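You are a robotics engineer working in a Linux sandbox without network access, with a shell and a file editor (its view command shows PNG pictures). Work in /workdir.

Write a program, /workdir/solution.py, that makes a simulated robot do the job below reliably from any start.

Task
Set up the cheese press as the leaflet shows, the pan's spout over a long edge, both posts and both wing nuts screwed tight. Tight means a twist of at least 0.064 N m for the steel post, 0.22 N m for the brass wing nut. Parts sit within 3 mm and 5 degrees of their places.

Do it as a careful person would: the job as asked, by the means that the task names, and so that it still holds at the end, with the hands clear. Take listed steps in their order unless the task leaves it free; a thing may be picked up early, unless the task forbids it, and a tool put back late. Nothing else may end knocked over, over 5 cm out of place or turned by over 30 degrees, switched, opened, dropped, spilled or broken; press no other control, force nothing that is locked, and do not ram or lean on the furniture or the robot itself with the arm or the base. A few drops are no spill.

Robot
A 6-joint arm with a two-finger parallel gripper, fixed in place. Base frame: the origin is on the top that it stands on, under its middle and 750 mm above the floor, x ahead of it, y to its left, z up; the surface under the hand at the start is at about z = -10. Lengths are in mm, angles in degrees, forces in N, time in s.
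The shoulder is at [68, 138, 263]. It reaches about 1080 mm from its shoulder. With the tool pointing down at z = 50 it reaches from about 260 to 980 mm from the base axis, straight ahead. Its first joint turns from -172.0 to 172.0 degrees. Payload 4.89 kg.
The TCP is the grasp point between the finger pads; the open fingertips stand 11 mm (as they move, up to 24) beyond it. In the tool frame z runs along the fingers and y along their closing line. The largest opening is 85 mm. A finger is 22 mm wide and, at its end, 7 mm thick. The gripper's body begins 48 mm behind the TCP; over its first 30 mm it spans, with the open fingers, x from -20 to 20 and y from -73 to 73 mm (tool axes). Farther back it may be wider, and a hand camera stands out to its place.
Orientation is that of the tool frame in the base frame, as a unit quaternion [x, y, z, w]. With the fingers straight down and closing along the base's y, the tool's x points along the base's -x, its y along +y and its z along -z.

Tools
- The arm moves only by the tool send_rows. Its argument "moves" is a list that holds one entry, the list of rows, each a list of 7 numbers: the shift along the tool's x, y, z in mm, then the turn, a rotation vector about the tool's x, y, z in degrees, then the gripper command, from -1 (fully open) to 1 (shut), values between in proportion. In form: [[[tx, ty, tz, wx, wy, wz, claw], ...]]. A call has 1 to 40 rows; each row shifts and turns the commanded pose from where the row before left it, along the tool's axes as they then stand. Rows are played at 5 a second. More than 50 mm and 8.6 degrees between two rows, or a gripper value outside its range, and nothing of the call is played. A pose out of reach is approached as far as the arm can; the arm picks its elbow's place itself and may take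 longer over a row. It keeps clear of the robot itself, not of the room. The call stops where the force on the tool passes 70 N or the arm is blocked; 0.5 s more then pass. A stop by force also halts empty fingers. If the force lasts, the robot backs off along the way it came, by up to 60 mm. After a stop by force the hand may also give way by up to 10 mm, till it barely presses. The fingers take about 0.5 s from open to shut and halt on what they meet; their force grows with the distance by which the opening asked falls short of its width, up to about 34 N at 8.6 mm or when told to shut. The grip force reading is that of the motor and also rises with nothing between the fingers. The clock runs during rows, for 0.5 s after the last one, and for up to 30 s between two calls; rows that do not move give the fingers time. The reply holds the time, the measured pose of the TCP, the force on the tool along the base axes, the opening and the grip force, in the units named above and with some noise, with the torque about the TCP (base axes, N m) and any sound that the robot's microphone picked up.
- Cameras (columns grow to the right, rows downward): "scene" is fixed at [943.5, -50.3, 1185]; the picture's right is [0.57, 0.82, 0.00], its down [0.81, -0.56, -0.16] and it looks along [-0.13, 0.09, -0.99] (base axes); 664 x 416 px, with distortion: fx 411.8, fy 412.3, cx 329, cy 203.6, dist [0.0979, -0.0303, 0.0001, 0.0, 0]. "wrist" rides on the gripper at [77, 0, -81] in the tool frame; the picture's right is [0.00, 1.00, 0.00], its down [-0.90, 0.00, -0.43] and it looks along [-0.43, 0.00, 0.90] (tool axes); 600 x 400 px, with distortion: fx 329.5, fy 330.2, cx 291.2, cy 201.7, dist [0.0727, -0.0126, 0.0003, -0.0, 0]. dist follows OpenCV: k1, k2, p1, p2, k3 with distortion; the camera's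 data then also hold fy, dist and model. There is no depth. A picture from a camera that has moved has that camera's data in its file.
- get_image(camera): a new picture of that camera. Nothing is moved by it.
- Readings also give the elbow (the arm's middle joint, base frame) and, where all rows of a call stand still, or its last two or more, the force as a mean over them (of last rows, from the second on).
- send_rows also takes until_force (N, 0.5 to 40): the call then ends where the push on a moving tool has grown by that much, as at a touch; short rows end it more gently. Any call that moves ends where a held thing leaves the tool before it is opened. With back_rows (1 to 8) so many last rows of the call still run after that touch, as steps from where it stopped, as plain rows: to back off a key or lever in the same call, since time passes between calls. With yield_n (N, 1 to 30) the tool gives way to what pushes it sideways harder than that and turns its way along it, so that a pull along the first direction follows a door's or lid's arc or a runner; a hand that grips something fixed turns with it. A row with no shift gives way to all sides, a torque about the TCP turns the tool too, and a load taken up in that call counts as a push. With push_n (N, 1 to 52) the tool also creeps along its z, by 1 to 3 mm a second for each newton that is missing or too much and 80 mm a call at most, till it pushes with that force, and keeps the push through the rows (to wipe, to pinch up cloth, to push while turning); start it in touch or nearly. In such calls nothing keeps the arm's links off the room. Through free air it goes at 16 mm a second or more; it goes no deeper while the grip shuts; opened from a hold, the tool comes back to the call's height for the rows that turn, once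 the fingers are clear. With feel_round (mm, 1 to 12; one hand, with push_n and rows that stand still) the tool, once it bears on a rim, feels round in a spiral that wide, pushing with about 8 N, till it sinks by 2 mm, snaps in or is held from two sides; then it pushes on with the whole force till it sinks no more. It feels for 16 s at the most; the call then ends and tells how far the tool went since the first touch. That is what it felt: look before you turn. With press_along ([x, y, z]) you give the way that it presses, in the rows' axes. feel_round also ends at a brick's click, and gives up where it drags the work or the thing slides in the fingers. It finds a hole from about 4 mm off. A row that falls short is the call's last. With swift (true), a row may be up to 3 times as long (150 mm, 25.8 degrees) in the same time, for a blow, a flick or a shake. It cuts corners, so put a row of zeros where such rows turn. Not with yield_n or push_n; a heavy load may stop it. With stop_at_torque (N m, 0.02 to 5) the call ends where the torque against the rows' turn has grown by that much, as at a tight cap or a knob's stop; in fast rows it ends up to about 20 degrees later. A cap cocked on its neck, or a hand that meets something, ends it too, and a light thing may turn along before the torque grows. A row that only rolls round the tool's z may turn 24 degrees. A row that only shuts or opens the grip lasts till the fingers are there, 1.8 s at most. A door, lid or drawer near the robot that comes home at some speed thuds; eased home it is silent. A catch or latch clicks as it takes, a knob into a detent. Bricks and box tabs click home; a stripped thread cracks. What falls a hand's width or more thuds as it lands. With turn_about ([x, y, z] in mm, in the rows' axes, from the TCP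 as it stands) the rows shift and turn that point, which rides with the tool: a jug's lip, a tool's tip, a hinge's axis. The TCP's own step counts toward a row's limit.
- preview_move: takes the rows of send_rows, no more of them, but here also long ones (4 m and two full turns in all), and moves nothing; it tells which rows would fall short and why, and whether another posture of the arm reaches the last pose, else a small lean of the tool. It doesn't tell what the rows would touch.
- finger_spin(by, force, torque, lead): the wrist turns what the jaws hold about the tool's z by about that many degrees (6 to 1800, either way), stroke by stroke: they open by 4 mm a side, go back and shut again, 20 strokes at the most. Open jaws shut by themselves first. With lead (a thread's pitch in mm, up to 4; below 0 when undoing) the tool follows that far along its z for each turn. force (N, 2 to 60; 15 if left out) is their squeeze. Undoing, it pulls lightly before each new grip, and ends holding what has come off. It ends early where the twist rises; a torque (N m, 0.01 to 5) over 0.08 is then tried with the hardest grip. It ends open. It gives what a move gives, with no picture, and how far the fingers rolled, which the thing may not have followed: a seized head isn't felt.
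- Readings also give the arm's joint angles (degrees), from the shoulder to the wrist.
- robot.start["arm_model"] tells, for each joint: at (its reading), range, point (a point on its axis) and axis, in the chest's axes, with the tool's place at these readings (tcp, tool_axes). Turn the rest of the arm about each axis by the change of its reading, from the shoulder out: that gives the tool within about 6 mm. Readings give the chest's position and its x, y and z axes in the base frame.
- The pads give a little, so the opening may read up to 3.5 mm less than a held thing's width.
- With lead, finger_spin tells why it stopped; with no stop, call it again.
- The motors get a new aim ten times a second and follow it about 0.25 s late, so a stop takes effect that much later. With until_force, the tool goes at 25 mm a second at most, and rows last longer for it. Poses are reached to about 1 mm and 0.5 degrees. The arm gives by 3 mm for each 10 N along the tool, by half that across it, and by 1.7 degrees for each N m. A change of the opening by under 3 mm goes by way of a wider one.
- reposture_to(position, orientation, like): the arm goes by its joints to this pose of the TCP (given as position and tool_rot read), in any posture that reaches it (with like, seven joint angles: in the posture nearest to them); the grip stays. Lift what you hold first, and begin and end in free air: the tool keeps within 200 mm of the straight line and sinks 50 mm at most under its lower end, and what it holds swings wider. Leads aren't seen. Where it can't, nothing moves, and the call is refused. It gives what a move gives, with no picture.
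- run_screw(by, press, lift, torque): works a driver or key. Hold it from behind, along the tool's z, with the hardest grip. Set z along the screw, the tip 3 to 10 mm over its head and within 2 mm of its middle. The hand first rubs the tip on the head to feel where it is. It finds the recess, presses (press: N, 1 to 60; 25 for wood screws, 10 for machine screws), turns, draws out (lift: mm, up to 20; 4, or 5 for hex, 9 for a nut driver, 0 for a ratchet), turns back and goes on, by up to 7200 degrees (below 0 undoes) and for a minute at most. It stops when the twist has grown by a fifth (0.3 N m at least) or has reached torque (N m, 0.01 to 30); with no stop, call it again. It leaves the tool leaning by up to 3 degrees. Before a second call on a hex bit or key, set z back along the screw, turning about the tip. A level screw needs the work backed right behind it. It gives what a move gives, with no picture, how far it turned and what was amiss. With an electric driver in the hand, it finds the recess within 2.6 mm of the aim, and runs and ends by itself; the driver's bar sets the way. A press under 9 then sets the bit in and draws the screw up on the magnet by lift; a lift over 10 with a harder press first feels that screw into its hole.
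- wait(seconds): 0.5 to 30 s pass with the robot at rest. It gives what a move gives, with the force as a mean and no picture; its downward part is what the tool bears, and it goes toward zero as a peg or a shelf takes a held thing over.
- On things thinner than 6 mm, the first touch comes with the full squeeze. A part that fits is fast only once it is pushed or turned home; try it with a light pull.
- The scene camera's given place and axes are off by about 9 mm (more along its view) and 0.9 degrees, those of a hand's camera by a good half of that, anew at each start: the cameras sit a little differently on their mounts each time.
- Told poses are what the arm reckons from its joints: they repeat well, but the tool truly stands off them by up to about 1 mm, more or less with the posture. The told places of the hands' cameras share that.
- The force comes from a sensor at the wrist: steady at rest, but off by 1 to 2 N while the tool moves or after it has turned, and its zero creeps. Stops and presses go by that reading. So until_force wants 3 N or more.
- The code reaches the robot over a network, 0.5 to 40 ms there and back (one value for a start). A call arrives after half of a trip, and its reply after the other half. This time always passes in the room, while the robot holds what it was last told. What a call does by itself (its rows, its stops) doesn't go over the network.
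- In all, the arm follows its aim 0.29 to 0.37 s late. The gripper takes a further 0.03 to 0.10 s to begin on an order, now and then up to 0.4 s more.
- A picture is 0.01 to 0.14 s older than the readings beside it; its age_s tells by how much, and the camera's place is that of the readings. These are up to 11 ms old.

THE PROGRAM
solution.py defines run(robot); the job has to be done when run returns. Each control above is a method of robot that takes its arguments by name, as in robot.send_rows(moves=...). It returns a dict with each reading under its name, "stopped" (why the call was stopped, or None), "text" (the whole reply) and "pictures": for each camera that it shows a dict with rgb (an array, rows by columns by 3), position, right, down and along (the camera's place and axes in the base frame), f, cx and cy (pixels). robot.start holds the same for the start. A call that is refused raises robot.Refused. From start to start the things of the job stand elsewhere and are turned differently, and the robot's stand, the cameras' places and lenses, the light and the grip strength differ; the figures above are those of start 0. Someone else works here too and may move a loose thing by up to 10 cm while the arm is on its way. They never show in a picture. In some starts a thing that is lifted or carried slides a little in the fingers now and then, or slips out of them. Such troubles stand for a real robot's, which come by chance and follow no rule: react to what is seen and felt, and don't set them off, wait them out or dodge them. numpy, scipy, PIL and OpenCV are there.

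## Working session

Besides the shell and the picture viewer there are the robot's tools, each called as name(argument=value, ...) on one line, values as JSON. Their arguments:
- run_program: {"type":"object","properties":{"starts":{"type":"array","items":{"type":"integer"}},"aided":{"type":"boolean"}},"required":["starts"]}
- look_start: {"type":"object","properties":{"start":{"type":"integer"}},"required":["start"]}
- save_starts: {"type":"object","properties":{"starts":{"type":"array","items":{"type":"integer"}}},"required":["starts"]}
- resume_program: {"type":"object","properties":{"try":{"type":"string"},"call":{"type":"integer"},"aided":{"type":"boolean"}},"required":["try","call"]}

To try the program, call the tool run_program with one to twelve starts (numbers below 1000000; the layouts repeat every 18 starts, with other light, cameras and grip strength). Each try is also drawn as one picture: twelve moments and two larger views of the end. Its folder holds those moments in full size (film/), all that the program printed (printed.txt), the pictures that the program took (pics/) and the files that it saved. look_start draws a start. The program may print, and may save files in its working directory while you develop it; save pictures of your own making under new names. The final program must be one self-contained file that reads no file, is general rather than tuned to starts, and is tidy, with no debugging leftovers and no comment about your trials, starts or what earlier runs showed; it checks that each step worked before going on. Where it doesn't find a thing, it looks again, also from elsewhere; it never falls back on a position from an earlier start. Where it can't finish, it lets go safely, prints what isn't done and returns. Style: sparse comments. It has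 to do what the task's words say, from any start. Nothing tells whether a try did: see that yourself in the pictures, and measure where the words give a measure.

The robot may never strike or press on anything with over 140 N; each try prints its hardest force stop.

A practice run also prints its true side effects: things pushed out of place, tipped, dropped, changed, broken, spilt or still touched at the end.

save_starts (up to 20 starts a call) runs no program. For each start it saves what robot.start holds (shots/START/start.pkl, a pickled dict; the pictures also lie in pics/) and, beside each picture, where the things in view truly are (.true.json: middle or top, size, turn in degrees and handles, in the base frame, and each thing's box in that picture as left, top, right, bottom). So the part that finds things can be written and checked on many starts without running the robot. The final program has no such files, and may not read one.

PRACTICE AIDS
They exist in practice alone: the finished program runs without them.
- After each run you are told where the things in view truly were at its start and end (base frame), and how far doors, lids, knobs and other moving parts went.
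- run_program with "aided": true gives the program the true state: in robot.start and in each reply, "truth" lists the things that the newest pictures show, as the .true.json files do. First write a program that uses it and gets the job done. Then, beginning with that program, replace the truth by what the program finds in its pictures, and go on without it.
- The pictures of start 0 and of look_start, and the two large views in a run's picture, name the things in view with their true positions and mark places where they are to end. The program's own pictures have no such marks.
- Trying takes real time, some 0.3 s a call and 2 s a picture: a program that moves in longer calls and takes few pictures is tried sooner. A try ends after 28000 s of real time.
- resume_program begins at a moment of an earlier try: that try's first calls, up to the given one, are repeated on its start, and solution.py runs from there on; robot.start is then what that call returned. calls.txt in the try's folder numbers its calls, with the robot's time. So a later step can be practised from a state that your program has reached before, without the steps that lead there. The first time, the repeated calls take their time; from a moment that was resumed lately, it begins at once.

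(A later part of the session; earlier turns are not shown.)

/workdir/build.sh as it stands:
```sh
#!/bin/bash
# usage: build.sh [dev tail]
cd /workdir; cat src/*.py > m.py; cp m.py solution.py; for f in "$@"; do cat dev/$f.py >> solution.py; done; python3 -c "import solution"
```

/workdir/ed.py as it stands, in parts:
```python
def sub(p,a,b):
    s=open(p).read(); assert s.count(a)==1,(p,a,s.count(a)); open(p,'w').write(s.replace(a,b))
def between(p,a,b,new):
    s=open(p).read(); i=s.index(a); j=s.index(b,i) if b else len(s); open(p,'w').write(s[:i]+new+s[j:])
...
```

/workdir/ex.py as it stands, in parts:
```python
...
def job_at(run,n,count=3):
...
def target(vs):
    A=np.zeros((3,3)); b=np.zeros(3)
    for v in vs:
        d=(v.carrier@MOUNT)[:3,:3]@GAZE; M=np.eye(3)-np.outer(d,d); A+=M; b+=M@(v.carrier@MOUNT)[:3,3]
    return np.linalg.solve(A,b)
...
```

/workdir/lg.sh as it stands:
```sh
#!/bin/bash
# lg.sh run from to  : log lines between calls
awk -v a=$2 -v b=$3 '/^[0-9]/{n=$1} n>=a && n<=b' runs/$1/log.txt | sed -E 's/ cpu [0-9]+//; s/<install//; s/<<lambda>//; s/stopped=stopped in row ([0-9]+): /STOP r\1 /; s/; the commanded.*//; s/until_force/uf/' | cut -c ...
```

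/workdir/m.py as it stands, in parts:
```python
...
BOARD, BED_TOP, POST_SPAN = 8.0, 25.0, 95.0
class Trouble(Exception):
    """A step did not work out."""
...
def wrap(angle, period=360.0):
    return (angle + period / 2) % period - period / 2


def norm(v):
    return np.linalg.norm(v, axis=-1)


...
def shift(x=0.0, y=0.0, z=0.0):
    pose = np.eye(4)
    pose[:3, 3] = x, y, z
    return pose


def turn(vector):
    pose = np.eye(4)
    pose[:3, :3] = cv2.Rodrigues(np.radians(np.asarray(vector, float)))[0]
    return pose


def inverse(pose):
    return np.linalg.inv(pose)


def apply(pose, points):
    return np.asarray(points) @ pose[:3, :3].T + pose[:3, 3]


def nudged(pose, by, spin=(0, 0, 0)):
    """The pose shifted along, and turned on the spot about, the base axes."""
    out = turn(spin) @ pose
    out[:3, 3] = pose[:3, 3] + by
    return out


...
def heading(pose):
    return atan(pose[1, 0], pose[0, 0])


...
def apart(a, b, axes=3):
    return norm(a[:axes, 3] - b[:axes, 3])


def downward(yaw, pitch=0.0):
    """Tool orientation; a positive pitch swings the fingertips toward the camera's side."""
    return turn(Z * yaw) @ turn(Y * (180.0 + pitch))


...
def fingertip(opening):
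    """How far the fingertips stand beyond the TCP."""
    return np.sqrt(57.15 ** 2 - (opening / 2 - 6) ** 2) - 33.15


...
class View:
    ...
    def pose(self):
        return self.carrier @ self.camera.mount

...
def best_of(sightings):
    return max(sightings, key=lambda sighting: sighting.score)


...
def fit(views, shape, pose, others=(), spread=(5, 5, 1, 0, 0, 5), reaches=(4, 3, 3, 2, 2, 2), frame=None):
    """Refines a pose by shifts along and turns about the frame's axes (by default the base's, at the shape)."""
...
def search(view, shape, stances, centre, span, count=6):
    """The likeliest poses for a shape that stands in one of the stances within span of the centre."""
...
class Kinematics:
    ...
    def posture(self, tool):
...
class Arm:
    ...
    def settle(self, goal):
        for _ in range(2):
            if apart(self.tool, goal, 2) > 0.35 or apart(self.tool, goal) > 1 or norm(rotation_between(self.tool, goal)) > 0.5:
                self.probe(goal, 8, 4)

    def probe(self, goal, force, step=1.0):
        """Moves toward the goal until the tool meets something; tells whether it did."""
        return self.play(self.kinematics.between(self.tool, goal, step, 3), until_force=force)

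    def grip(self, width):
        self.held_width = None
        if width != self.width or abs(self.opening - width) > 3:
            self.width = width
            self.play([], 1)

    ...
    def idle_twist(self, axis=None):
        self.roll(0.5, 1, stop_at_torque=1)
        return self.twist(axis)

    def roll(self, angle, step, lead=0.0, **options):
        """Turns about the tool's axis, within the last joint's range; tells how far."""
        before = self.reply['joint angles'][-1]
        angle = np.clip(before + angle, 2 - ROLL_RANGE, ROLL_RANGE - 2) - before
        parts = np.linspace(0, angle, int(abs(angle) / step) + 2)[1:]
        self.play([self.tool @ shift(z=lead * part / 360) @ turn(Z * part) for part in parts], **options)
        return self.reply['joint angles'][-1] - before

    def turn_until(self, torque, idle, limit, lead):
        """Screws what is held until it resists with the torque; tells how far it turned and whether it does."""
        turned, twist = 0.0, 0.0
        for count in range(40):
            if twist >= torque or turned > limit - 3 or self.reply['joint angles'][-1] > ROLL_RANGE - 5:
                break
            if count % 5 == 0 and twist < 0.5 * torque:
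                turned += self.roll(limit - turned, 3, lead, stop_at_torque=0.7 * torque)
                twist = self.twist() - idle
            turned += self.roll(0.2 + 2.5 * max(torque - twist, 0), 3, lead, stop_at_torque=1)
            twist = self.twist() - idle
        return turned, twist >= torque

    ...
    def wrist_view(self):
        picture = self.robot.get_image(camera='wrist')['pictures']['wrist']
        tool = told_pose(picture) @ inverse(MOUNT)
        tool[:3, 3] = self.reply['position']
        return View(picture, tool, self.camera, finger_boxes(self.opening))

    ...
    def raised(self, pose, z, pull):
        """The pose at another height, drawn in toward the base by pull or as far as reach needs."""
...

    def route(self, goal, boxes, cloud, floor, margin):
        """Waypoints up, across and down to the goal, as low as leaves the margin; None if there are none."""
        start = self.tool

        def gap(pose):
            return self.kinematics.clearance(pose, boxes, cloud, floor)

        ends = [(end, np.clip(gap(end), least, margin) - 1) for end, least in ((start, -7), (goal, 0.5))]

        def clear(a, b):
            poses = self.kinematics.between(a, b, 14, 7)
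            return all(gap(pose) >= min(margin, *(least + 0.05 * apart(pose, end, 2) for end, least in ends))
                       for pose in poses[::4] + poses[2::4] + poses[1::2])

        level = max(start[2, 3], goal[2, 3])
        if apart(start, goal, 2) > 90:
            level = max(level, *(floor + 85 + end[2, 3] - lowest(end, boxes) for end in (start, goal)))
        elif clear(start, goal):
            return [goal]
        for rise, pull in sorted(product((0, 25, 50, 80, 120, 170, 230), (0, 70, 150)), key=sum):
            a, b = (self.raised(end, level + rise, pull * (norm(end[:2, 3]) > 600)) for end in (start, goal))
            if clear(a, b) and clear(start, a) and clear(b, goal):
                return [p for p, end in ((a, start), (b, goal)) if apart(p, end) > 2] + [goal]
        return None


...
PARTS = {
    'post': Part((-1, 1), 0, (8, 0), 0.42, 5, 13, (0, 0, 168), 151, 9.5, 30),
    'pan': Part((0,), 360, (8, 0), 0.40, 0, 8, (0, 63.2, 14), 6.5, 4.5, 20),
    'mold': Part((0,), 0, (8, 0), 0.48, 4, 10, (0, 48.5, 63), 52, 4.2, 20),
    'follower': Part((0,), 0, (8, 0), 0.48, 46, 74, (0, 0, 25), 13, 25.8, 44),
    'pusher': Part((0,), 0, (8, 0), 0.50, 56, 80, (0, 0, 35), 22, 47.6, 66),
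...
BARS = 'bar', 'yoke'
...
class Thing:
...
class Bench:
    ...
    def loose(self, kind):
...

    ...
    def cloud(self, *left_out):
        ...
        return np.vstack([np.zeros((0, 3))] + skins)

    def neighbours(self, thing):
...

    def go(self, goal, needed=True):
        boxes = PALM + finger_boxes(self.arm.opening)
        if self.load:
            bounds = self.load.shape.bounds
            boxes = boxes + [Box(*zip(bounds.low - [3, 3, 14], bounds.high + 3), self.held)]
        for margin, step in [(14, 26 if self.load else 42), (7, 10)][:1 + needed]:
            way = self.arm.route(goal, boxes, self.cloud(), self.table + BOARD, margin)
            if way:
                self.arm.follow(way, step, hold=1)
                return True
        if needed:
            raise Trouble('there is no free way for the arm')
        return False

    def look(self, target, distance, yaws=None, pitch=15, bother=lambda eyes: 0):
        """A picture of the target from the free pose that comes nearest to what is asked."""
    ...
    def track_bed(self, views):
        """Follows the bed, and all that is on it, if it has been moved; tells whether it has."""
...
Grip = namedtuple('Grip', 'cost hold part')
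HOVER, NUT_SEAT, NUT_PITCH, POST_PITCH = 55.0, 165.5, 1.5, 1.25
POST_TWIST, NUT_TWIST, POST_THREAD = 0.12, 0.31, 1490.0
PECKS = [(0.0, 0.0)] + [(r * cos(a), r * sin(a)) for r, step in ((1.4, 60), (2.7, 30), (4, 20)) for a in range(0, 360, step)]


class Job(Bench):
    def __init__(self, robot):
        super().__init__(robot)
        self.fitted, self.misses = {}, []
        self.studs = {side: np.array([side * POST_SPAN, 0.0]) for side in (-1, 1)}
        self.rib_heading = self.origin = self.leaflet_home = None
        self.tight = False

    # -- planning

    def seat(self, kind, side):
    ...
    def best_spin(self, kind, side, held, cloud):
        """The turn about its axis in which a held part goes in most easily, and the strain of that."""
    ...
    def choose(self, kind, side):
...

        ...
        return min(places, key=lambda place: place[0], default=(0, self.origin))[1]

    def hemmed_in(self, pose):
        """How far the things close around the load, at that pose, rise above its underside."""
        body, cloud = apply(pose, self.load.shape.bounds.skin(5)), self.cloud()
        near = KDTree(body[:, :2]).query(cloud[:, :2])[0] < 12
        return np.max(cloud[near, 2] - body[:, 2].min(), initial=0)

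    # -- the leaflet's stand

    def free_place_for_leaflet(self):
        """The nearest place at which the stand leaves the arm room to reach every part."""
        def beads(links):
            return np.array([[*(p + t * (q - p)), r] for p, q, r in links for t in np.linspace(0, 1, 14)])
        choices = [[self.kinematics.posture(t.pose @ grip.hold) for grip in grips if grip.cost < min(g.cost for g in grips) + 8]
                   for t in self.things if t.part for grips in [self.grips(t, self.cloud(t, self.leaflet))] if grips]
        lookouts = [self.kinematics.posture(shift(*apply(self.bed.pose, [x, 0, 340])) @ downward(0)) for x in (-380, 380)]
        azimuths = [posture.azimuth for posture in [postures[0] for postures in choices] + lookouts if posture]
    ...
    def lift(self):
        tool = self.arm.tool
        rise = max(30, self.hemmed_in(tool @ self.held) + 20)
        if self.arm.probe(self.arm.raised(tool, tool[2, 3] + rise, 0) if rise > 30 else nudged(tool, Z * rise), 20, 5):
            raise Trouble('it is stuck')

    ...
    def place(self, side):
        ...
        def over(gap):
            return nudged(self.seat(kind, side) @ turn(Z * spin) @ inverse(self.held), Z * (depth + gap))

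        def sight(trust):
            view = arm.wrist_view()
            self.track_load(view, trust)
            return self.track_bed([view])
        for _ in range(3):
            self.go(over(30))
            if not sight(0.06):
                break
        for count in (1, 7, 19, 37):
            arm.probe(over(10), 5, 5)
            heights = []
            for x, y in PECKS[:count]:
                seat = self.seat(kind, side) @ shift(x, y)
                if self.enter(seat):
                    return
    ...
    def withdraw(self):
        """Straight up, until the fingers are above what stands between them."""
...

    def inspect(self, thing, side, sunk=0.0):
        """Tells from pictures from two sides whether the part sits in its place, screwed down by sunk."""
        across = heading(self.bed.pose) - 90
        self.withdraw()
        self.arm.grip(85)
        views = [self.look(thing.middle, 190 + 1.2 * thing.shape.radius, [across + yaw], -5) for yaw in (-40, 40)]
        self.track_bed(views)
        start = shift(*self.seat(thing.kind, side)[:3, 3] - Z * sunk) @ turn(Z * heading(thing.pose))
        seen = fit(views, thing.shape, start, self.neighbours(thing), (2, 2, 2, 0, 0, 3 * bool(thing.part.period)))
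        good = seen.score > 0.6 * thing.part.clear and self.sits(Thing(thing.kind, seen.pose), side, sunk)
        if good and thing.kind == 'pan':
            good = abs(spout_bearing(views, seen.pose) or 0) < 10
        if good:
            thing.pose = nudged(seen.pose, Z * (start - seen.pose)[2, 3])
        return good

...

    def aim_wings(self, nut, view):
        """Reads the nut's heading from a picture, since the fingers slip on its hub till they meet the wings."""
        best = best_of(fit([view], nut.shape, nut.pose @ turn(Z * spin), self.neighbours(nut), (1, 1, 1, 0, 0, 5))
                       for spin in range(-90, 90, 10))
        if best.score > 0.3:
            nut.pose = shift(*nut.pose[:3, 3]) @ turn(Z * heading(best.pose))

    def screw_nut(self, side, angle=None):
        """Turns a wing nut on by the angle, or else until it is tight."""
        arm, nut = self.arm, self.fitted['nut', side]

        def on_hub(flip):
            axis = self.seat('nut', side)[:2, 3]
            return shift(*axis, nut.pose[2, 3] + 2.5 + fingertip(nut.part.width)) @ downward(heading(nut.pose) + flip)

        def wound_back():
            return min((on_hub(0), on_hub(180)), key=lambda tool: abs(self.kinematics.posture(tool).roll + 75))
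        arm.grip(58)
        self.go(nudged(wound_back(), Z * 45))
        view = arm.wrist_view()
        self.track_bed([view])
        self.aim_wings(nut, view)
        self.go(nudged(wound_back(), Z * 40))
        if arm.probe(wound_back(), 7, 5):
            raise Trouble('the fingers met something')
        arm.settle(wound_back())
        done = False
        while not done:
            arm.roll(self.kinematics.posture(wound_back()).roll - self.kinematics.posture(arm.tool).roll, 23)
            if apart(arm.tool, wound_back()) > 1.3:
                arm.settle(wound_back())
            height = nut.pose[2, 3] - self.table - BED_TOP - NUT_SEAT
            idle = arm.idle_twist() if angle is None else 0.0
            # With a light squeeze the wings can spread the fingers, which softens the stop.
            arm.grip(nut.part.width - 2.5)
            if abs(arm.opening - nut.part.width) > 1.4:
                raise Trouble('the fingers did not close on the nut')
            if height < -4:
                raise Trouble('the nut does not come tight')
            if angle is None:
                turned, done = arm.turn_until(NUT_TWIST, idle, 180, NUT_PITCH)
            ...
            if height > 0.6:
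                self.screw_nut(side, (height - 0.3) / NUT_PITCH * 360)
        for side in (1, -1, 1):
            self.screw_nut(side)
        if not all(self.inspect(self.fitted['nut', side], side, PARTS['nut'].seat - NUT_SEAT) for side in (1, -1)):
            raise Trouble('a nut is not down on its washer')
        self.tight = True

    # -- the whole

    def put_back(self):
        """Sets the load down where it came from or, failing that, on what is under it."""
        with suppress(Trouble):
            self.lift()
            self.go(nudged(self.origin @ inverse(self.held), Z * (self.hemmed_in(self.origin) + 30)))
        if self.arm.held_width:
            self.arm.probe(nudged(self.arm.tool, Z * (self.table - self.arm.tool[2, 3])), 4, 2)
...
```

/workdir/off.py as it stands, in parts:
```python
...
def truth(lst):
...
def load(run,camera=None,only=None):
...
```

```bash
cd /workdir && cat > fb.py <<'EOF'
from ex import *
for run in sorted(glob.glob('runs/020*'))[int(sys.argv[1])::2]:
    n=0;out=[]
    for l in open(run+'/log.txt'):
        w=l.split()
        if w[0].isdigit(): n=int(w[0])
        elif w[1]=='inspect' and w[2]=='nut':
            j,vs=job_at(run[5:],n,2); tg=target(vs)
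            nut=min((t for t in j.things if t.kind=='nut'),key=lambda t:norm(t.middle-tg))
            side=int(np.sign(apply(inverse(j.bed.pose),nut.middle)[0])); seat=j.seat('nut',side)
            F=[fit(vs,nut.shape,nudged(seat,-Z*sunk,Z*spin),j.neighbours(nut),(1,1,2,0,0,5)) for sunk,spin in product((0,3,6,9),range(0,180,12))]
            b=best_of(F); o=best_of([f for f in F if abs(f.pose[2,3]-b.pose[2,3])>2.5])
            out.append('%.2f %.1f (%.2f)'%(b.score,(b.pose-seat)[2,3],o.score))
    print(run[5:],' | '.join(out),flush=True)
EOF
python3 fb.py 0 & python3 fb.py 1; wait
```

```text
020_start109 0.60 1.0 (0.26) | 0.62 0.6 (0.24) | 0.58 -9.7 (0.25) | 0.57 -8.5 (0.26)
013_start0 [0.0, 0.0, 0.0, 0.0, 0.0] 0.0 stops 0 max tz 0.06 low 1
015_start12 [0.0, 0.0, 0.0, 0.0, 0.0] 0.0 stops 0 max tz 0.1 low 1
015_start2 [0.0, 0.0, 0.0, 0.0, 0.0] 0.0 stops 0 max tz 0.13 low 1
015_start21 [0.0, 0.0, 0.0, 0.0, 0.0] 0.0 stops 0 max tz 0.1 low 1
015_start22 [0.0, 0.0, 0.0, 0.0, 0.0] 0.0 stops 0 max tz 0.05 low 1
015_start23 [0.0, 0.0, 0.0, 0.0, 0.0] 0.0 stops 0 max tz 0.06 low 1
015_start26 [0.0, 0.0, 0.0, 0.0, 0.0] 0.0 stops 0 max tz 0 low 1
015_start27 [0.0, 0.0, 0.0, 0.0, 0.0] 0.0 stops 0 max tz 0 low 1
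015_start29 [0.0, 0.0, 0.0, 0.0, 0.0] 0.0 stops 0 max tz 0.05 low 1
015_start31 [0.0, 0.0, 0.0, 0.0, 0.0] 0.0 stops 0 max tz 0 low 1
015_start33 [0.0, 0.0, 0.0, 0.0, 0.0] 0.0 stops 0 max tz 0.17 low 1
017_start12 [0.4, 0.3, 0.1, 0.6, 0.0] 1.4 stops 0 max tz 0.1 low 0.45
017_start27 [0.3, 0.3, 0.2, 0.1, 0.0, -0.0, 0.0] 0.8 stops 0 max tz 0 low 0.51
017_start41 [0.4, 0.4, 0.1, 0.6, 0.0] 1.5 stops 0 max tz 0.14 low 0.48
017_start7 [0.4, 0.4, 0.1, 0.6, 0.0] 1.4 stops 0 max tz 0.05 low 0.46
018_start12 [8.5, 8.1, 1.4, 0.6, 0.0] 18.6 stops 0 max tz 0.1 low 0.43
019_start12 [8.7, 8.3, 1.3, 0.6, 0.0] 18.9 stops 0 max tz 0.09 low 0.36
020_start108 [8.7, 8.0, 1.4, 0.6, 0.0] 18.7 stops 0 max tz 0.16 low 0.37
020_start109 [8.6, 8.7, 0.8, 0.6, 0.0] 18.7 stops 0 max tz 0.03 low 0.5
020_start110 [8.6, 8.4, 1.4, 0.6, 0.0] 19.0 stops 0 max tz 0.17 low 0.43
020_start111 [7.6, 7.8, 2.1, 1.3, 0.1, 0.0, 0.0, 0.2] 19.3 stops 0 max tz 0.03 low 0.22
020_start112 [7.9, 7.8, 2.1, 1.2, -0.0] 18.9 stops 0 max tz 0.1 low 0.52
020_start114 [8.7, 8.6, 0.9, 0.6, 0.0] 18.8 stops 0 max tz 0 low 0.39
020_start115 [0.6, 0.7, 12.0, 8.5, -0.0, -0.0, 0.0] 21.8 stops 2 max tz 0.13 low 0.19
020_start116 [7.8, 7.8, 2.1, 1.2, 0.0] 18.9 stops 0 max tz 0.11 low 0.5
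020_start117 [7.9, 8.0, 1.8, 1.1, 0.0] 18.8 stops 0 max tz 0 low 0.46
020_start118 [7.9, 7.9, 1.9, 1.1, 0.0] 18.8 stops 0 max tz 0.16 low 0.38
020_start119 [8.4, 8.7, 1.0, 0.6, 0.0] 18.6 stops 0 max tz 0.16 low 0.4
020_start108 0.56 0.4 (0.26) | 0.57 0.2 (0.27) | 0.55 -9.7 (0.30) | 0.51 -8.9 (0.25)
020_start110 0.63 -0.1 (0.28) | 0.62 0.4 (0.29) | 0.58 -9.5 (0.26) | 0.52 -8.6 (0.27)
020_start111 0.60 0.6 (0.27) | 0.59 0.2 (0.32) | 0.54 -9.4 (0.24) | 0.54 -9.3 (0.24) | 0.56 -8.5 (0.21)
020_start113 
020_start115 0.61 0.5 (0.30) | 0.56 -0.0 (0.29)
020_start112 0.60 0.0 (0.26) | 0.63 0.2 (0.29) | 0.54 -9.8 (0.28) | 0.55 -9.1 (0.25)
020_start117 0.58 0.1 (0.29) | 0.60 0.6 (0.29) | 0.54 -9.2 (0.25) | 0.53 -8.6 (0.24)
020_start114 0.63 0.0 (0.29) | 0.61 -0.1 (0.34) | 0.58 -9.7 (0.26) | 0.51 -9.0 (0.26)
020_start119 0.54 -0.2 (0.37) | 0.56 -0.0 (0.27) | 0.45 -8.5 (0.26) | 0.53 -8.5 (0.23)
020_start116 0.58 1.0 (0.27) | 0.63 0.4 (0.24) | 0.50 -9.6 (0.28) | 0.56 -7.9 (0.28)
020_start118 0.61 0.2 (0.32) | 0.56 0.0 (0.34) | 0.52 -9.7 (0.22) | 0.53 -8.9 (0.21)
```

```bash
cd /workdir && mv nt.py nuts.py && python3 - <<'EOF'
from ed import *
s=open(F).read()
a=s.index("    def aim_wings(self, nut, view):"); b=s.index("    # -- the whole")
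s=s[:a]+'''    def aim_wings(self, nut, view):
        """Reads from a picture how far the nut has turned, since the fingers slip on its hub."""
        best = best_of(fit([view], nut.shape, nut.pose @ turn(Z * spin), self.neighbours(nut), (1, 1, 1, 0, 0, 5))
                       for spin in range(-90, 90, 10))
        if best.score > 0.25:
            nut.pose = screwed(nut.pose, wrap(heading(nut.pose) - heading(best.pose), 180))

    def nut_height(self, side):
        return self.fitted['nut', side].pose[2, 3] - self.table - BED_TOP - NUT_SEAT

    def on_hub(self, side):
        """The pose in which the fingers take the nut's hub with room to turn it."""
        nut = self.fitted['nut', side]
        hub = shift(*self.seat('nut', side)[:2, 3], nut.pose[2, 3] + 2.5 + fingertip(nut.part.width))
        tools = [hub @ downward(heading(nut.pose) + flip) for flip in (0, 180)]
        return min(tools, key=lambda tool: abs(self.kinematics.posture(tool).roll + 75))

    def reach_nut(self, side):
        arm, nut = self.arm, self.fitted['nut', side]
        arm.grip(58)
        self.go(nudged(self.on_hub(side), Z * 45))
        view = arm.wrist_view()
        self.track_bed([view])
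        self.aim_wings(nut, view)
        self.go(nudged(self.on_hub(side), Z * 40))
        if arm.probe(self.on_hub(side), 7, 5):
            raise Trouble('the fingers met something')
        arm.settle(self.on_hub(side))

    def stroke_nut(self, side, tighten):
        """Gives the nut up to half a turn; tells whether it is now tight or, if not to be tightened, nearly down."""
        arm, nut, tool, height = self.arm, self.fitted['nut', side], self.on_hub(side), self.nut_height(side)
        arm.roll(self.kinematics.posture(tool).roll - self.kinematics.posture(arm.tool).roll, 23)
        if apart(arm.tool, tool) > 1.3:
            arm.settle(tool)
        idle = arm.idle_twist() if tighten else 0.0
        # With a light squeeze the wings can spread the fingers, which softens the stop.
        arm.grip(nut.part.width - 2.5)
        if abs(arm.opening - nut.part.width) > 1.4:
            raise Trouble('the fingers did not close on the nut')
        if tighten:
            turned, tight = arm.turn_until(NUT_TWIST, idle, 180, NUT_PITCH)
        else:
            angle = np.clip((height - 0.3) / NUT_PITCH * 360, 60, 180)
            turned, tight = arm.roll(angle, 22.5 if height > 2 else 10, NUT_PITCH, stop_at_torque=0.4), False
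        nut.pose = screwed(nut.pose, turned)
        arm.grip(58)
        self.aim_wings(nut, arm.wrist_view())
        return tight if tighten else self.nut_height(side) < NUT_SLACK

    def screw_nut(self, side, tighten):
        self.reach_nut(side)
        for _ in range(8 if tighten else 24):
            if self.stroke_nut(side, tighten):
                self.withdraw()
                return
            if self.nut_height(side) < -2.5:
                break
        raise Trouble('a nut does not come tight' if tighten else 'a nut does not run down')

    def gauge_nut(self, side):
        """Checks the nut's reckoned height against pictures from two sides, and tells it."""
        nut, views = self.fitted['nut', side], self.close_views(self.fitted['nut', side])
        starts = [nudged(self.seat('nut', side), -Z * sunk, Z * spin) for sunk in (0, 3, 6, 9) for spin in range(0, 180, 12)]
        best = best_of(fit(views, nut.shape, start, self.neighbours(nut), (1, 1, 2, 0, 0, 5)) for start in starts)
        if best.score < 0.3:
            raise Trouble('a nut is not seen on its post')
        if apart(best.pose, nut.pose) > 2.2:
            nut.pose = best.pose
        return self.nut_height(side)

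    def tighten_nuts(self):
        """Both nuts are run down before either is tightened, so that the bars stay level."""
        for side in (-1, 1):
            if self.nut_height(side) > NUT_SLACK:
                self.screw_nut(side, tighten=False)
            if self.gauge_nut(side) > 2:
                raise Trouble('a nut has not run down')
        for side in (1, -1, 1):
            self.screw_nut(side, tighten=True)
        if max(abs(self.gauge_nut(side)) for side in (1, -1)) > 2.5:
            raise Trouble('a nut is not down on its washer')
        self.tight = True

'''+s[b:]
open(F,'w').write(s)
sub(F,'''    def inspect(self, thing, side, sunk=0.0):
        """Tells from pictures from two sides whether the part sits in its place, screwed down by sunk."""
        across = heading(self.bed.pose) - 90
        self.withdraw()
        self.arm.grip(85)
        views = [self.look(thing.middle, 190 + 1.2 * thing.shape.radius, [across + yaw], -5) for yaw in (-40, 40)]
        self.track_bed(views)
''','''    def close_views(self, thing):
        across = heading(self.bed.pose) - 90
        self.withdraw()
        self.arm.grip(85)
        views = [self.look(thing.middle, 190 + 1.2 * thing.shape.radius, [across + yaw], -5) for yaw in (-40, 40)]
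        self.track_bed(views)
        return views

    def inspect(self, thing, side, sunk=0.0):
        """Tells from pictures from two sides whether the part sits in its place, screwed down by sunk."""
        views = self.close_views(thing)
''')
sub(F,'''HOVER, NUT_SEAT, NUT_PITCH, POST_PITCH = 55.0, 165.5, 1.5, 1.25
POST_TWIST, NUT_TWIST, POST_THREAD = 0.12, 0.31, 1490.0
''','''HOVER = 55.0
POST_TWIST, POST_PITCH, POST_THREAD = 0.12, 1.25, 1490.0
NUT_TWIST, NUT_PITCH, NUT_SEAT, NUT_SLACK = 0.31, 1.5, 165.5, 0.7
''')
sub(F,'''

class Job(Bench):''','''

def screwed(nut, angle):
    return nudged(nut, -Z * NUT_PITCH * angle / 360, -Z * angle)


class Job(Bench):''')
sub(F,'''        if self.arm.probe(self.arm.raised(tool, tool[2, 3] + rise, 0) if rise > 30 else nudged(tool, Z * rise), 20, 5):
            raise''','''        goal = self.arm.raised(tool, tool[2, 3] + rise, 0) if rise > 30 else nudged(tool, Z * rise)
        if self.arm.probe(goal, 20, 5) and self.arm.probe(goal, 12, 5):
            raise''')
EOF
./build.sh log full; grep -h "roll<turn_until\|twist<turn_until" runs/020_start11[0-4]/log.txt | awk '{for(i=1;i<=NF;i++) if($i=="tz") print $(i+1)}' | sort -n | tail -3; cat ed.py | head -20
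```

```text
0.43
0.44
0.44
def sub(p,a,b):
    s=open(p).read(); assert s.count(a)==1,(p,a,s.count(a)); open(p,'w').write(s.replace(a,b))
def between(p,a,b,new):
    s=open(p).read(); i=s.index(a); j=s.index(b,i) if b else len(s); open(p,'w').write(s[:i]+new+s[j:])
A,B,C,D,E,F=['src/'+n+'.py' for n in 'a_shapes b_vision c_arm d_hand e_bench f_job'.split()]
```

```bash
cd /workdir && ./lg.sh 020_start112 422 470 | grep "##\|!!\|take\|probe<pick" | cut -c1-150; echo; ./lg.sh 020_start119 262 292 | grep "##\|!!\|take\|probe<pick" | cut -c1-150; echo;  ./lg.sh 020_start118 28 75 | grep "##\|!!" | grep -v lower| cut -c1-150; for r in 116 118; do grep "## choose" runs/020_start$r/log.txt | grep -v "in 0 " | cut -c1-120; done
```

```text
  !! fitting the nut: it left the fingers
  ## track_bed False 0.60/0.60 d [-0.  -0.5] -0.05 
  ## locate nut views 2 0.52/1.00 t90 -; 0.42/0.51 t3 -; 0.35/1.00 t30 -; 0.35/1.00 t30 -
  ## locate nut views 3 0.58/1.00 t90 -; 0.34/1.00 t73 -; 0.21/1.00 t127 -; 0.21/1.00 t31 -
  ## polish nut 0.58/1.00 t90 -
  ## polish nut 0.58/1.00 t90 -
  ## polish nut 0.29/1.00 t111 -
  ## choose nut 1 at [722.6 258.8   7.1] lean 28 [  9.5 108.6 -11.6] in 62 w 45 c 50
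  ## pinpoint nut 0.55/1.00 [722.3 258.6   7.1] 
441 973.4 probe<pick uf=7 [698.9 251.8 30.6] F [-0.4 -0.1 0.8] tz 0.01 o 56.0 j6 -11.9 
442 974.6 probe<pick uf=7 [701.9 251.6 24.8] F [0.3 -0.4 -0.7] tz 0.02 o 56.0 j6 -12.0 
443 976.1 grip<take<pick [701.6 251.3 25.2] F [-0.08 -0.7 -0.23] tz 0.02 o 15.3 j6 -12.0 
  !! fitting the nut: the fingers did not close on it
  ## track_bed False 0.62/0.63 d [-0.1 -0.4] -0.06 
  ## locate nut views 2 0.48/1.00 t91 -; 0.37/1.00 t66 -; 0.33/1.00 t130 -; 0.32/1.00 t130 -
  ## locate nut views 3 0.47/1.00 t91 -; 0.29/1.00 t70 -; 0.22/1.00 t101 -; 0.20/1.00 t128 -
  ## polish nut 0.47/1.00 t91 -
  ## polish nut 0.47/1.00 t91 -
  ## polish nut 0.47/1.00 t92 -
  ## choose nut 1 at [731.5 267.8   7.4] lean 3 [  12.6   84.6 -150.7] in 91 w 45 c 50
  ## pinpoint nut 0.63/1.00 [731.5 267.5   7.4] 
462 1046.3 probe<pick uf=7 [715.2 274.2 28.1] F [0.6 0.2 -0.6] tz 0.02 o 56.0 j6 -149.7 
463 1047.6 probe<pick uf=7 [715.4 273.0 22.3] F [-0.4 -0.7 0.6] tz 0.0 o 56.0 j6 -150.3 
464 1049.3 grip<take<pick [715.4 273.0 22.4] F [-0.39 -0.57 0.76] tz 0.0 o 44.8 j6 -150.3 
  ## track_load nut 0.61/0.84 slid 0.64/0.84 d [0.1 0.  0.2] [-0.1 -0.   0. ] 
  ## track_bed False 0.00/0.00 d [0. 0.] 0.00 
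  ## lower False to 17.5 [ 0.4  0.3 17.4] tilt 0.2

  ## pinpoint spring 0.52/1.00 [798.5 240.1   8. ] 
  ## pinpoint spring 0.65/1.00 [798.7 240.7   8. ] 
267 587.5 probe<pick uf=7 [801.8 240.3 45.8] F [0.1 -0.4 -0.4] tz 0.01 o 36.8 j6 7.8 
268 588.5 probe<pick uf=7 [800.7 240.7 40.4] F [0.5 0.2 0.0] tz -0.01 o 36.8 j6 7.7 
269 589.5 grip<take<pick [800.8 240.7 40.3] F [0.4 -0.04 -0.22] tz -0.02 o 0.0 j6 7.9 
  !! fitting the spring: the fingers did not close on it
  ## track_bed False 0.61/0.58 d [-0.4 -0.1] -0.16 
  ## locate spring views 2 0.66/1.00 t89 -; 0.53/0.56 t0 -; 0.49/1.00 t2 -; 0.47/1.00 t3 -
  ## locate spring views 3 0.24/1.00 t91 -; 0.20/1.00 t3 -; 0.20/1.00 t2 -; 0.20/1.00 t91 -
  ## polish spring 0.24/1.00 t91 -
  ## polish spring 0.24/1.00 t2 -
  ## polish spring 0.23/1.00 t11 -
  ## locate spring views 3 0.13/1.00 t90 -; 0.13/1.00 t92 -; 0.12/1.00 t92 -; 0.12/1.00 t93 -
  ## polish spring 0.18/1.00 t87 -
  ## polish spring 0.23/1.00 t92 -
  ## polish spring 0.24/1.00 t94 -

  !! fitting the post: it left the fingers
  ## track_bed False 0.64/0.96 d [-0.2  0.2] 0.03 
  ## locate post views 2 0.69/1.00 t0 -; 0.38/0.97 t0 -; 0.35/1.00 t89 -; 0.35/1.00 t94 -
  ## locate post views 3 0.58/1.00 t0 -; 0.33/1.00 t0 -; 0.31/1.00 t0 -; 0.21/1.00 t0 -
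  ## polish post 0.58/1.00 t0 -
  ## polish post 0.58/1.00 t0 -
  ## polish post 0.58/1.00 t0 -
  ## choose post -1 at [750.6   3.4  16.6] lean 0 [-10.9  85.1   4.1] in 0 w 9.5 c 1
  ## pinpoint post 0.59/1.00 [750.3   3.4  16.6] 
  ## track_load post 0.49/0.77 slid 0.56/0.77 d [-0.   0.1 -0.5] [-0.1 -0.   0. ] 
  ## track_bed False 0.69/0.86 d [-0.1  0.1] 0.02 
  ## enter True [-0.5  0.3  0.8]
  ## choose post 1 at [896.2 433.2   7.6] lean 14 [ 18.5  32.2 -11.2] in 14 w 9.5 c 10 cpu 53
  ## choose pan 0 at [ 360.2 -269.6    7.6] lean 7 [-71.4 148.6  -2.9] in 7 w 4.5 c 10 cpu 60
  ## choose spring -1 at [798.  240.5   7.6] lean 7 [ 7.8 63.2  7.7] in 7 w 20.2 c 11 cpu 85
  ## choose washer -1 at [989.1 344.8  14.6] lean 21 [  9.4  21.5 -33.7] in 21 w 25.8 c 25 cpu 97
  ## choose washer 1 at [1031.6  302.1   14.6] lean 35 [  4.3  26.  -35.2] in 35 w 25.8 c 22 cpu 99
  ## choose nut 1 at [908.2 350.6   7.6] lean 7 [ 13.   35.2 -31.5] in 7 w 18.7 c 7 cpu 106
  ## choose nut 1 at [899.6 346.1   8.6] lean 7 [ 12.6  38.7 -39.6] in 7 w 18.7 c 7 cpu 149
  ## choose nut 1 at [848.5 388.   17.1] lean 3 [17.7 30.4 35.9] in 90 w 45 c 53 cpu 191
  ## choose spring 1 at [759.9 105.4  -0.7] lean 21 [  4.7  77.3 111. ] in 21 w 20.2 c 29 cpu 166
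  ## choose spring 1 at [760.9 107.1  -0.3] lean 21 [  4.9  77.  111.2] in 21 w 20.2 c 28 cpu 189
```

```bash
cd /workdir && python3 - <<'EOF'
from ed import *
sub(D,"""        for count in range(40):""","""        for count in range(25):""")
sub(D,"""            if count % 5 == 0 and twist < 0.5 * torque:
                turned += self.roll(limit - turned, 3, lead, stop_at_torque=0.7 * torque)""",
"""            if count % 6 == 0 and twist < 0.7 * torque:
                turned += self.roll(limit - turned, 3, lead, stop_at_torque=float(min(0.7 * torque, 1.15 * torque - twist)))""")
EOF
cat > sl.py <<'EOF'
import sys,re,glob
for f in sorted(glob.glob('runs/0*/log.txt')):
    if int(f[5:8])<int(sys.argv[1]): continue
    t0=None;kind='';p0=None;pend=None
    for l in open(f):
        w=l.split()
        if len(w)<3: continue
        if w[1]=='polish' and pend and w[2]==kind: pend[1]=max(pend[1],(w[3],w[4]))
        if w[1]=='choose':
            if pend: print(pend[0],pend[1][1:],' '.join(w[3:])[:26], ' '.join(w[-8:-2])); pend=None
            if w[2]!='hook': kind=w[2]; inn=w[w.index('in')+1]
        if w[0].isdigit() and w[1]!='PIC':
            p=[float(x) for x in re.search(r'\[(.*?)\]',l).group(1).split()]
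            if w[2].startswith('grip<take<pick'): t0=float(w[1]);p0=p
            if 'held thing left' in l: pend=[' '.join([f[5:-8].replace('start',''),w[0],kind,'in',inn,'dxy %.0f dz %.0f ->'%(((p[0]-p0[0])**2+(p[1]-p0[1])**2)**.5,p[2]-p0[2])]),('',)]
    if pend: print(pend)
EOF
python3 sl.py 17
```

```text
Traceback (most recent call last):
  File "/workdir/sl.py", line 11, in <module>
    if w[2]!='hook': kind=w[2]; inn=w[w.index('in')+1]
                                      ~~~~~~~^^^^^^
ValueError: 'in' is not in list
```

```bash
cd /workdir && sed -i "s/inn=w\[w.index('in')+1\]/inn=w[w.index('in')+1] if 'in' in w else '?'/" sl.py && python3 sl.py 17 | cut -c1-130
```

```text
017_1 207 pan in ? dxy 24 dz 269 -> ('t0',) 0 at [ 339.1 -261.4 8.7] l 8.7] lean 7 [-74.4 152.3 -2.1]
017_1 608 nut in ? dxy 213 dz 230 -> ('t76',) -1 at [909.2 350.4 7.7] le lean 7 [ 13. 34.8 -31.7]
017_41 50 post in ? dxy 391 dz 99 -> ('t0',) -1 at [702.6 25.3 15. ] le ] lean 0 [-9.8 94.5 5.2]
017_41 75 post in ? dxy 164 dz 45 -> ('t92',) -1 at [678.4 389.5 -1.9] l -1.9] lean 0 [21.7 77.7 6.7]
017_41 375 pusher in ? dxy 212 dz 248 -> ('t90',) 0 at [ 783.9 -245.2 21.7]  lean 28 [-19.5 46.5 -53. ]
017_7 33 post in ? dxy 450 dz 97 -> ('t0',) -1 at [619.2 91.2 25.2] le lean 0 [ -4.4 107.4 -4.4]
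017_7 363 pusher in ? dxy 0 dz 241 -> ('t87',) 0 at [ 259.4 -299.9 30.7]  30.7] lean 42 [-48.4 131.2 -60.6]
018_1 835 spring in ? dxy 1 dz 222 -> ('t87',) -1 at [788.9 269.8 18.5] l lean 49 [ 26. 68.7 -91.2]
018_1 982 yoke in ? dxy 0 dz 119 -> ('t0',) 0 at [873.5 229. 16.1] lea lean 0 [ 5.8 56.8 -39.9]
018_1 1113 nut in ? dxy 161 dz 232 -> ('t1',) -1 at [745.3 248.1 8.3] le lean 0 [ 9.3 82.1 143.9]
018_1 1191 nut in ? dxy 285 dz 232 -> ('t32',) failed TypeError("'NoneTyp choose hook failed TypeError("'NoneType' object is
018_12 125 post in ? dxy 217 dz 150 -> ('t94',) 1 at [714.6 256.4 18.5] le lean 28 [ 24.2 98.3 -115.4]
018_12 263 follower in ? dxy 1 dz 155 -> ('t0',) 0 at [ 395.2 -114. 8.2] le 8.2] lean 0 [-41.1 147.8 3.9]
018_12 756 washer in ? dxy 1 dz 210 -> ('t1',) 1 at [1020. 349.6 7.6] lea lean 35 [ 9.6 29.1 -16.9]
018_12 779 washer in ? dxy 271 dz 231 -> ('t3',) 1 at [791.6 270.9 7.7] lea 7.7] lean 0 [10.4 70.3 -4.6]
018_41 354 post in ? dxy 1 dz 145 -> ('t93',) failed TypeError("'NoneTyp choose hook failed TypeError("'NoneType' object is
['018_41 539 post in ? dxy 69 dz 150 ->', ('',)]
018_6 59 post in ? dxy 484 dz 98 -> ('t0',) -1 at [717. 15.1 15.6] lea 15.6] lean 0 [-10.4 91.8 4.6]
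018_6 752 mold in ? dxy 0 dz 247 -> ('t0',) 0 at [ 764.5 -428.5 -1.4]  -1.4] lean 0 [-44.1 60.7 0.9]
019_12 827 pusher in 41 dxy 13 dz 253 -> ('t0',) 0 at [628.7 -28. -1.3] lea in 0 w 47.6 c 2
019_12 1287 yoke in 0 dxy 45 dz 225 -> ('t1',) 0 at [871.6 228.9 15.7] le in 0 w 30 c 6
['019_2 682 spring in 64 dxy 0 dz 0 ->', ('',)]
019_6 402 pusher in 48 dxy 0 dz 230 -> ('t0',) 0 at [ 692.2 -383.2 -0.5]  in 0 w 47.6 c 1
019_7 73 post in 14 dxy 148 dz 100 -> ('t96',) -1 at [807.5 535.2 22. ] l in 82 w 9.5 c 41
019_7 298 post in 95 dxy 2 dz 138 -> ('t93',) 1 at [754.6 395. 10.3] lea in 65 w 9.5 c 41
019_7 837 washer in 21 dxy 364 dz 225 -> ('t2',) -1 at [1030.1 300.8 14.6]  in 35 w 25.8 c 16
020_112 422 nut in 0 dxy 0 dz 137 -> ('t90',) 1 at [722.6 258.8 7.1] lea in 62 w 45 c 50
['020_113 229 pusher in 0 dxy 286 dz 247 ->', ('0.32/1.00', 't90')]
020_116 512 nut in 7 dxy 17 dz 233 -> ('t0',) 1 at [899.6 346.1 8.6] lea in 7 w 18.7 c 7
020_116 535 nut in 7 dxy 0 dz 163 -> ('t90',) 1 at [848.5 388. 17.1] lea in 90 w 45 c 53
020_118 28 post in 0 dxy 422 dz 100 -> ('t0',) -1 at [750.6 3.4 16.6] lea in 0 w 9.5 c 1
020_118 324 spring in 0 dxy 67 dz 232 -> ('t3',) 1 at [759.9 105.4 -0.7] le in 21 w 20.2 c 29
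020_118 351 spring in 21 dxy 0 dz 34 -> ('t2',) 1 at [760.9 107.1 -0.3] le in 21 w 20.2 c 28
020_118 498 nut in 0 dxy 78 dz 233 -> ('t0',) 1 at [747.4 243.9 -0.6] le in 0 w 18.7 c 2
```

```bash
cd /workdir && python3 - <<'EOF'
from ed import *
sub(D,'''    def route(self, goal, boxes, cloud, floor, margin):
        """Waypoints up, across and down to the goal, as low as leaves the margin; None if there are none."""''',
'''    def route(self, goal, boxes, cloud, floor, margin, ways):
        """The first of the ways that leaves the margin, or else the lowest one up, across and down; None if none does."""''')
sub(D,'''        level = max(start[2, 3], goal[2, 3])
''','''        for way in ways:
            if all(clear(a, b) for a, b in zip([start, *way], way)):
                return way
        level = max(start[2, 3], goal[2, 3])
''')
sub(E,"def go(self, goal, needed=True):","def go(self, goal, needed=True, ways=()):")
sub(E,"self.table + BOARD, margin)","self.table + BOARD, margin, ways)")
sub(F,'''    # -- the leaflet's stand
''','''    def low_ways(self, goal):
        """Ways on which the load is neither high up nor over the press for long: along the bed's front, up and in."""
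        tool, bed = self.arm.tool, self.bed.pose
        here, there = tool @ self.held, goal @ self.held
        if self.load.lying or self.load.kind in BARS or apart(here, there, 2) < 50:
            return []
        tops = [apply(t.pose, t.shape.skin)[:, 2].max() for t in self.things
                if t.part and not t.fitted and t.kind != 'post' and t is not self.load and apart(t.pose, here, 2) < 330]
        along = np.clip((inverse(bed) @ here)[0, 3], -200, 200) - (inverse(bed) @ there)[0, 3]
        ways = []
        for rise, out in product((16, 32, 60), (135, 165, 110)):
            level = max([self.table + 28, *tops]) + rise
            front = nudged(goal, bed[:3, 1] * out)
            foot = nudged(front, Z * (level - there[2, 3]))
            way = [self.arm.raised(tool, tool[2, 3] + max(level - here[2, 3], 0), 0), nudged(foot, bed[:3, 0] * along), foot, front]
            ways.append([b for a, b in zip([tool, *way], way) if apart(a, b) > 8] + [goal])
        return ways

    # -- the leaflet's stand
''')
sub(F,"""            self.go(over(30))
""","""            self.go(over(30), ways=self.low_ways(over(30)))
""")
EOF
./build.sh log full; cat > t9.py <<'EOF'
from off import *
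import json
LEAF={6:(365,28,93),10:(384,-143,104),11:(311,305,30),12:(363,321,51)}
class R: pass
for s in map(int,sys.argv[1:]):
    r=R(); r.start=pickle.load(open(f'shots/{s}/start.pkl','rb'))
    T=truth(json.load(open(f'shots/{s}/pics/000_scene.true.json'))['things'])
    j=Job(r); j.things=[Thing(k,P) for k,P in T]; j.bed=j.loose('bed')[0]; j.table=j.bed.pose[2,3]
    if s in LEAF: j.things.append(Thing('leaflet',shift(*LEAF[s][:2],j.table)@turn(Z*LEAF[s][2])))
    j.leaflet=j.loose('leaflet')[0]; j.rib_heading=heading(j.loose('bar')[0].pose)
    print(s,end=' '); tm=0
    for k,p in PARTS.items():
        for side in p.sides:
            th,(_,h,_)=j.choose(k,side)
            tool=nudged(th.pose@h,Z*30); j.load=th; j.held=inverse(h)
            j.arm.reply=dict(position=tool[:3,3],tool_rot=Rotation.from_matrix(tool[:3,:3]).as_quat(),opening=p.width)
            c,sp=j.best_spin(k,side,inverse(h),j.cloud(th))
            goal=nudged(j.seat(k,side)@turn(Z*sp)@h,Z*(p.mouth-p.seat+30)); ways=j.low_ways(goal)
            got=[]; j.arm.follow=lambda w,*a,**kw: got.append(w)
            t=time.time(); j.go(goal,ways=ways); tm=max(tm,time.time()-t)
            i=[n for n,w in enumerate(ways) if w is got[0]]
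            rows=sum(len(j.kinematics.between(a,b,26,8,True)) for a,b in zip([tool,*got[0]],got[0]))
            print('%s:%s/%d'%(k[:3],i[0] if i else '-',rows),end=' ')
            j.load=None; th.pose=j.seat(k,side)@shift(z=-5*(k=='post'))@turn(Z*sp);th.fitted=True;j.fitted[k,side]=th
    print(round(tm,1),flush=True)
EOF
(python3 t9.py 0 1 2 3 5 6 7 8 > /tmp/t_new1.txt & python3 t9.py 9 10 11 12 14 15 16 17 > /tmp/t_new2.txt; wait; cat /tmp/t_new?.txt)
```

```text
0 pos:0/34 pos:0/30 pan:3/42 mol:-/37 fol:1/37 pus:0/37 bar:-/34 spr:0/43 spr:3/41 yok:-/40 was:3/48 was:3/43 nut:0/45 nut:0/38 0.2
1 pos:0/34 pos:0/29 9 pos:0/34 pos:0/29 Traceback (most recent call last):
  File "/workdir/t9.py", line 20, in <module>
    t=time.time(); j.go(goal,ways=ways); tm=max(tm,time.time()-t)
                   ~~~~^^^^^^^^^^^^^^^^
  File "/workdir/m.py", line 977, in go
    raise Trouble('there is no free way for the arm')
m.Trouble: there is no free way for the arm
Traceback (most recent call last):
  File "/workdir/t9.py", line 20, in <module>
    t=time.time(); j.go(goal,ways=ways); tm=max(tm,time.time()-t)
                   ~~~~^^^^^^^^^^^^^^^^
  File "/workdir/m.py", line 977, in go
    raise Trouble('there is no free way for the arm')
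m.Trouble: there is no free way for the arm
```

```bash
cd /workdir && sed -i "s/    print(s,end=' '); tm=0/    print(s,end=' '); tm=0; j.leaflet.pose=j.free_place_for_leaflet()/" t9.py; (python3 t9.py 0 1 2 3 5 6 7 8 > /tmp/t_new1.txt & python3 t9.py 9 10 11 12 14 15 16 17 > /tmp/t_new2.txt; wait; cat /tmp/t_new?.txt)
```

```text
0 pos:0/34 pos:0/30 pan:3/42 mol:-/37 fol:1/37 pus:0/37 bar:-/34 spr:0/43 spr:3/41 yok:-/40 was:3/48 was:3/43 nut:0/45 nut:0/38 0.2
1 pos:0/34 pos:0/30 pan:3/42 mol:-/34 fol:0/36 pus:0/37 bar:-/24 spr:0/41 spr:0/37 yok:-/23 was:3/46 was:-/27 nut:0/46 nut:0/40 0.2
2 pos:0/33 pos:0/29 pan:3/42 mol:-/35 fol:3/34 pus:0/37 bar:-/35 spr:0/43 spr:0/38 yok:-/39 was:3/47 was:3/41 nut:0/46 nut:0/39 0.4
3 pos:0/33 pos:0/29 pan:3/43 mol:-/34 fol:3/35 pus:0/37 bar:-/35 spr:0/43 spr:3/37 yok:-/41 was:3/46 was:3/41 nut:0/46 nut:0/39 0.5
5 pos:0/33 pos:0/29 pan:5/41 mol:-/36 fol:3/35 pus:3/38 bar:-/35 spr:0/43 spr:1/38 yok:-/41 was:3/46 was:3/41 nut:0/46 nut:0/39 0.2
6 pos:0/33 pos:0/29 pan:1/43 mol:-/36 fol:1/37 pus:0/37 bar:-/35 spr:0/43 spr:3/37 yok:-/40 was:3/47 was:3/41 nut:0/46 nut:0/39 0.5
7 pos:0/34 pos:0/29 pan:3/41 mol:-/36 fol:0/35 pus:0/37 bar:-/24 spr:0/41 spr:0/38 yok:-/23 was:6/53 was:-/27 nut:0/46 nut:0/40 0.4
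8 pos:0/34 pos:0/29 pan:3/40 mol:-/41 fol:0/34 pus:0/35 bar:-/24 spr:0/43 spr:0/38 yok:-/23 was:3/49 was:6/46 nut:0/45 nut:0/40 0.4
9 pos:0/34 pos:0/29 pan:3/41 mol:-/35 fol:0/35 pus:0/37 bar:-/24 spr:0/41 spr:0/38 yok:-/23 was:8/51 was:-/27 nut:0/45 nut:0/40 0.4
10 pos:0/32 pos:0/28 pan:3/40 mol:-/35 fol:1/35 pus:0/35 bar:-/23 spr:0/43 spr:0/33 yok:-/35 was:3/45 was:3/40 nut:1/47 nut:0/39 0.4
11 pos:0/34 pos:0/29 pan:3/40 mol:-/35 fol:0/34 pus:0/35 bar:-/24 spr:0/46 spr:0/32 yok:-/23 was:6/52 was:8/45 nut:0/45 nut:0/40 0.4
12 pos:0/34 pos:0/30 pan:3/42 mol:-/35 fol:0/36 pus:0/38 bar:-/25 spr:0/43 spr:3/37 yok:-/24 was:8/48 was:-/27 nut:0/45 nut:0/40 0.2
14 pos:0/34 pos:0/30 pan:3/41 mol:-/35 fol:0/34 pus:0/36 bar:-/23 spr:0/40 spr:0/33 yok:-/23 was:6/59 was:6/47 nut:0/47 nut:0/40 0.4
15 pos:0/34 pos:0/30 pan:3/41 mol:-/35 fol:0/34 pus:0/36 bar:-/24 spr:0/41 spr:0/38 yok:-/24 was:3/47 was:-/27 nut:0/46 nut:0/40 0.4
16 pos:0/33 pos:0/29 pan:3/42 mol:-/27 fol:1/37 pus:0/36 bar:-/35 spr:0/43 spr:0/38 yok:-/40 was:3/47 was:3/41 nut:0/46 nut:0/39 0.6
17 pos:0/34 pos:0/30 pan:3/42 mol:-/36 fol:0/36 pus:0/37 bar:-/24 spr:0/41 spr:0/38 yok:-/23 was:6/53 was:-/26 nut:0/46 nut:0/40 0.5
```

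```bash
cd /workdir && python3 - <<'EOF'
from ed import *
between(F,"    def low_ways(self, goal):","    # -- the leaflet's stand",'''    def low_ways(self, goal):
        """Ways on which the load is neither high up nor over the press for long: along the bed's front, up and in."""
        tool, bed = self.arm.tool, self.bed.pose
        here, there = (inverse(bed) @ pose @ self.held for pose in (tool, goal))
        if self.load.lying or self.load.kind in BARS or apart(here, there, 2) < 50:
            return
        near = [t for t in self.things if t.part and not t.fitted and t is not self.load and apart(t.pose, tool, 2) < 330]
        tallest = max([28] + [apply(t.pose, t.shape.skin)[:, 2].max() - self.table for t in near if t.kind != 'post'])
        for rise, end, out in product((16, 32, 60), (200, 260), (135, 165, 110)):
            front = nudged(goal, bed[:3, 1] * out)
            foot = nudged(front, Z * (tallest + rise - there[2, 3]))
            corner = nudged(foot, bed[:3, 0] * (np.clip(1.25 * here[0, 3], -end, end) - there[0, 3]))
            way = [self.arm.raised(tool, tool[2, 3] + max(tallest + rise - here[2, 3], 0), 0), corner, foot, front]
            yield [b for a, b in zip([tool, *way], way) if apart(a, b) > 8] + [goal]

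''')
EOF
./build.sh log full; sed -i 's/ways=j.low_ways(goal)/ways=list(j.low_ways(goal))/' t9.py; (python3 t9.py 0 2 5 6 > /tmp/t_new1.txt & python3 t9.py 9 11 12 16 > /tmp/t_new2.txt; wait; cat /tmp/t_new?.txt)
```

```text
0 pos:0/34 pos:0/30 pan:3/42 mol:-/37 fol:1/37 pus:0/37 bar:-/34 spr:0/43 spr:2/42 yok:-/40 was:6/48 was:6/43 nut:0/45 nut:0/38 0.5
2 pos:0/33 pos:0/29 pan:6/42 mol:-/35 fol:6/34 pus:0/37 bar:-/35 spr:0/43 spr:0/39 yok:-/39 was:6/47 was:6/41 nut:0/46 nut:0/39 0.8
5 pos:0/33 pos:0/29 pan:8/41 mol:-/36 fol:6/35 pus:6/38 bar:-/35 spr:0/43 spr:0/38 yok:-/41 was:6/46 was:6/41 nut:0/46 nut:0/39 0.5
6 pos:0/33 pos:0/29 pan:1/43 mol:-/36 fol:1/37 pus:0/37 bar:-/35 spr:0/43 spr:0/39 yok:-/40 was:6/47 was:6/41 nut:0/46 nut:0/39 0.9
9 pos:0/34 pos:0/29 pan:6/41 mol:-/35 fol:0/35 pus:0/37 bar:-/24 spr:0/41 spr:0/39 yok:-/23 was:11/51 was:-/27 nut:0/45 nut:0/40 0.6
11 pos:0/34 pos:0/29 pan:6/40 mol:-/35 fol:0/34 pus:0/35 bar:-/24 spr:0/47 spr:0/32 yok:-/23 was:12/52 was:14/45 nut:0/45 nut:0/40 0.7
12 pos:0/34 pos:0/30 pan:6/42 mol:-/35 fol:0/36 pus:0/38 bar:-/25 spr:0/43 spr:3/39 yok:-/24 was:14/48 was:-/27 nut:0/45 nut:0/40 0.5
16 pos:0/33 pos:0/29 pan:6/42 mol:-/27 fol:1/37 pus:0/36 bar:-/35 spr:0/43 spr:0/39 yok:-/40 was:6/47 was:6/41 nut:0/46 nut:0/39 0.8
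```

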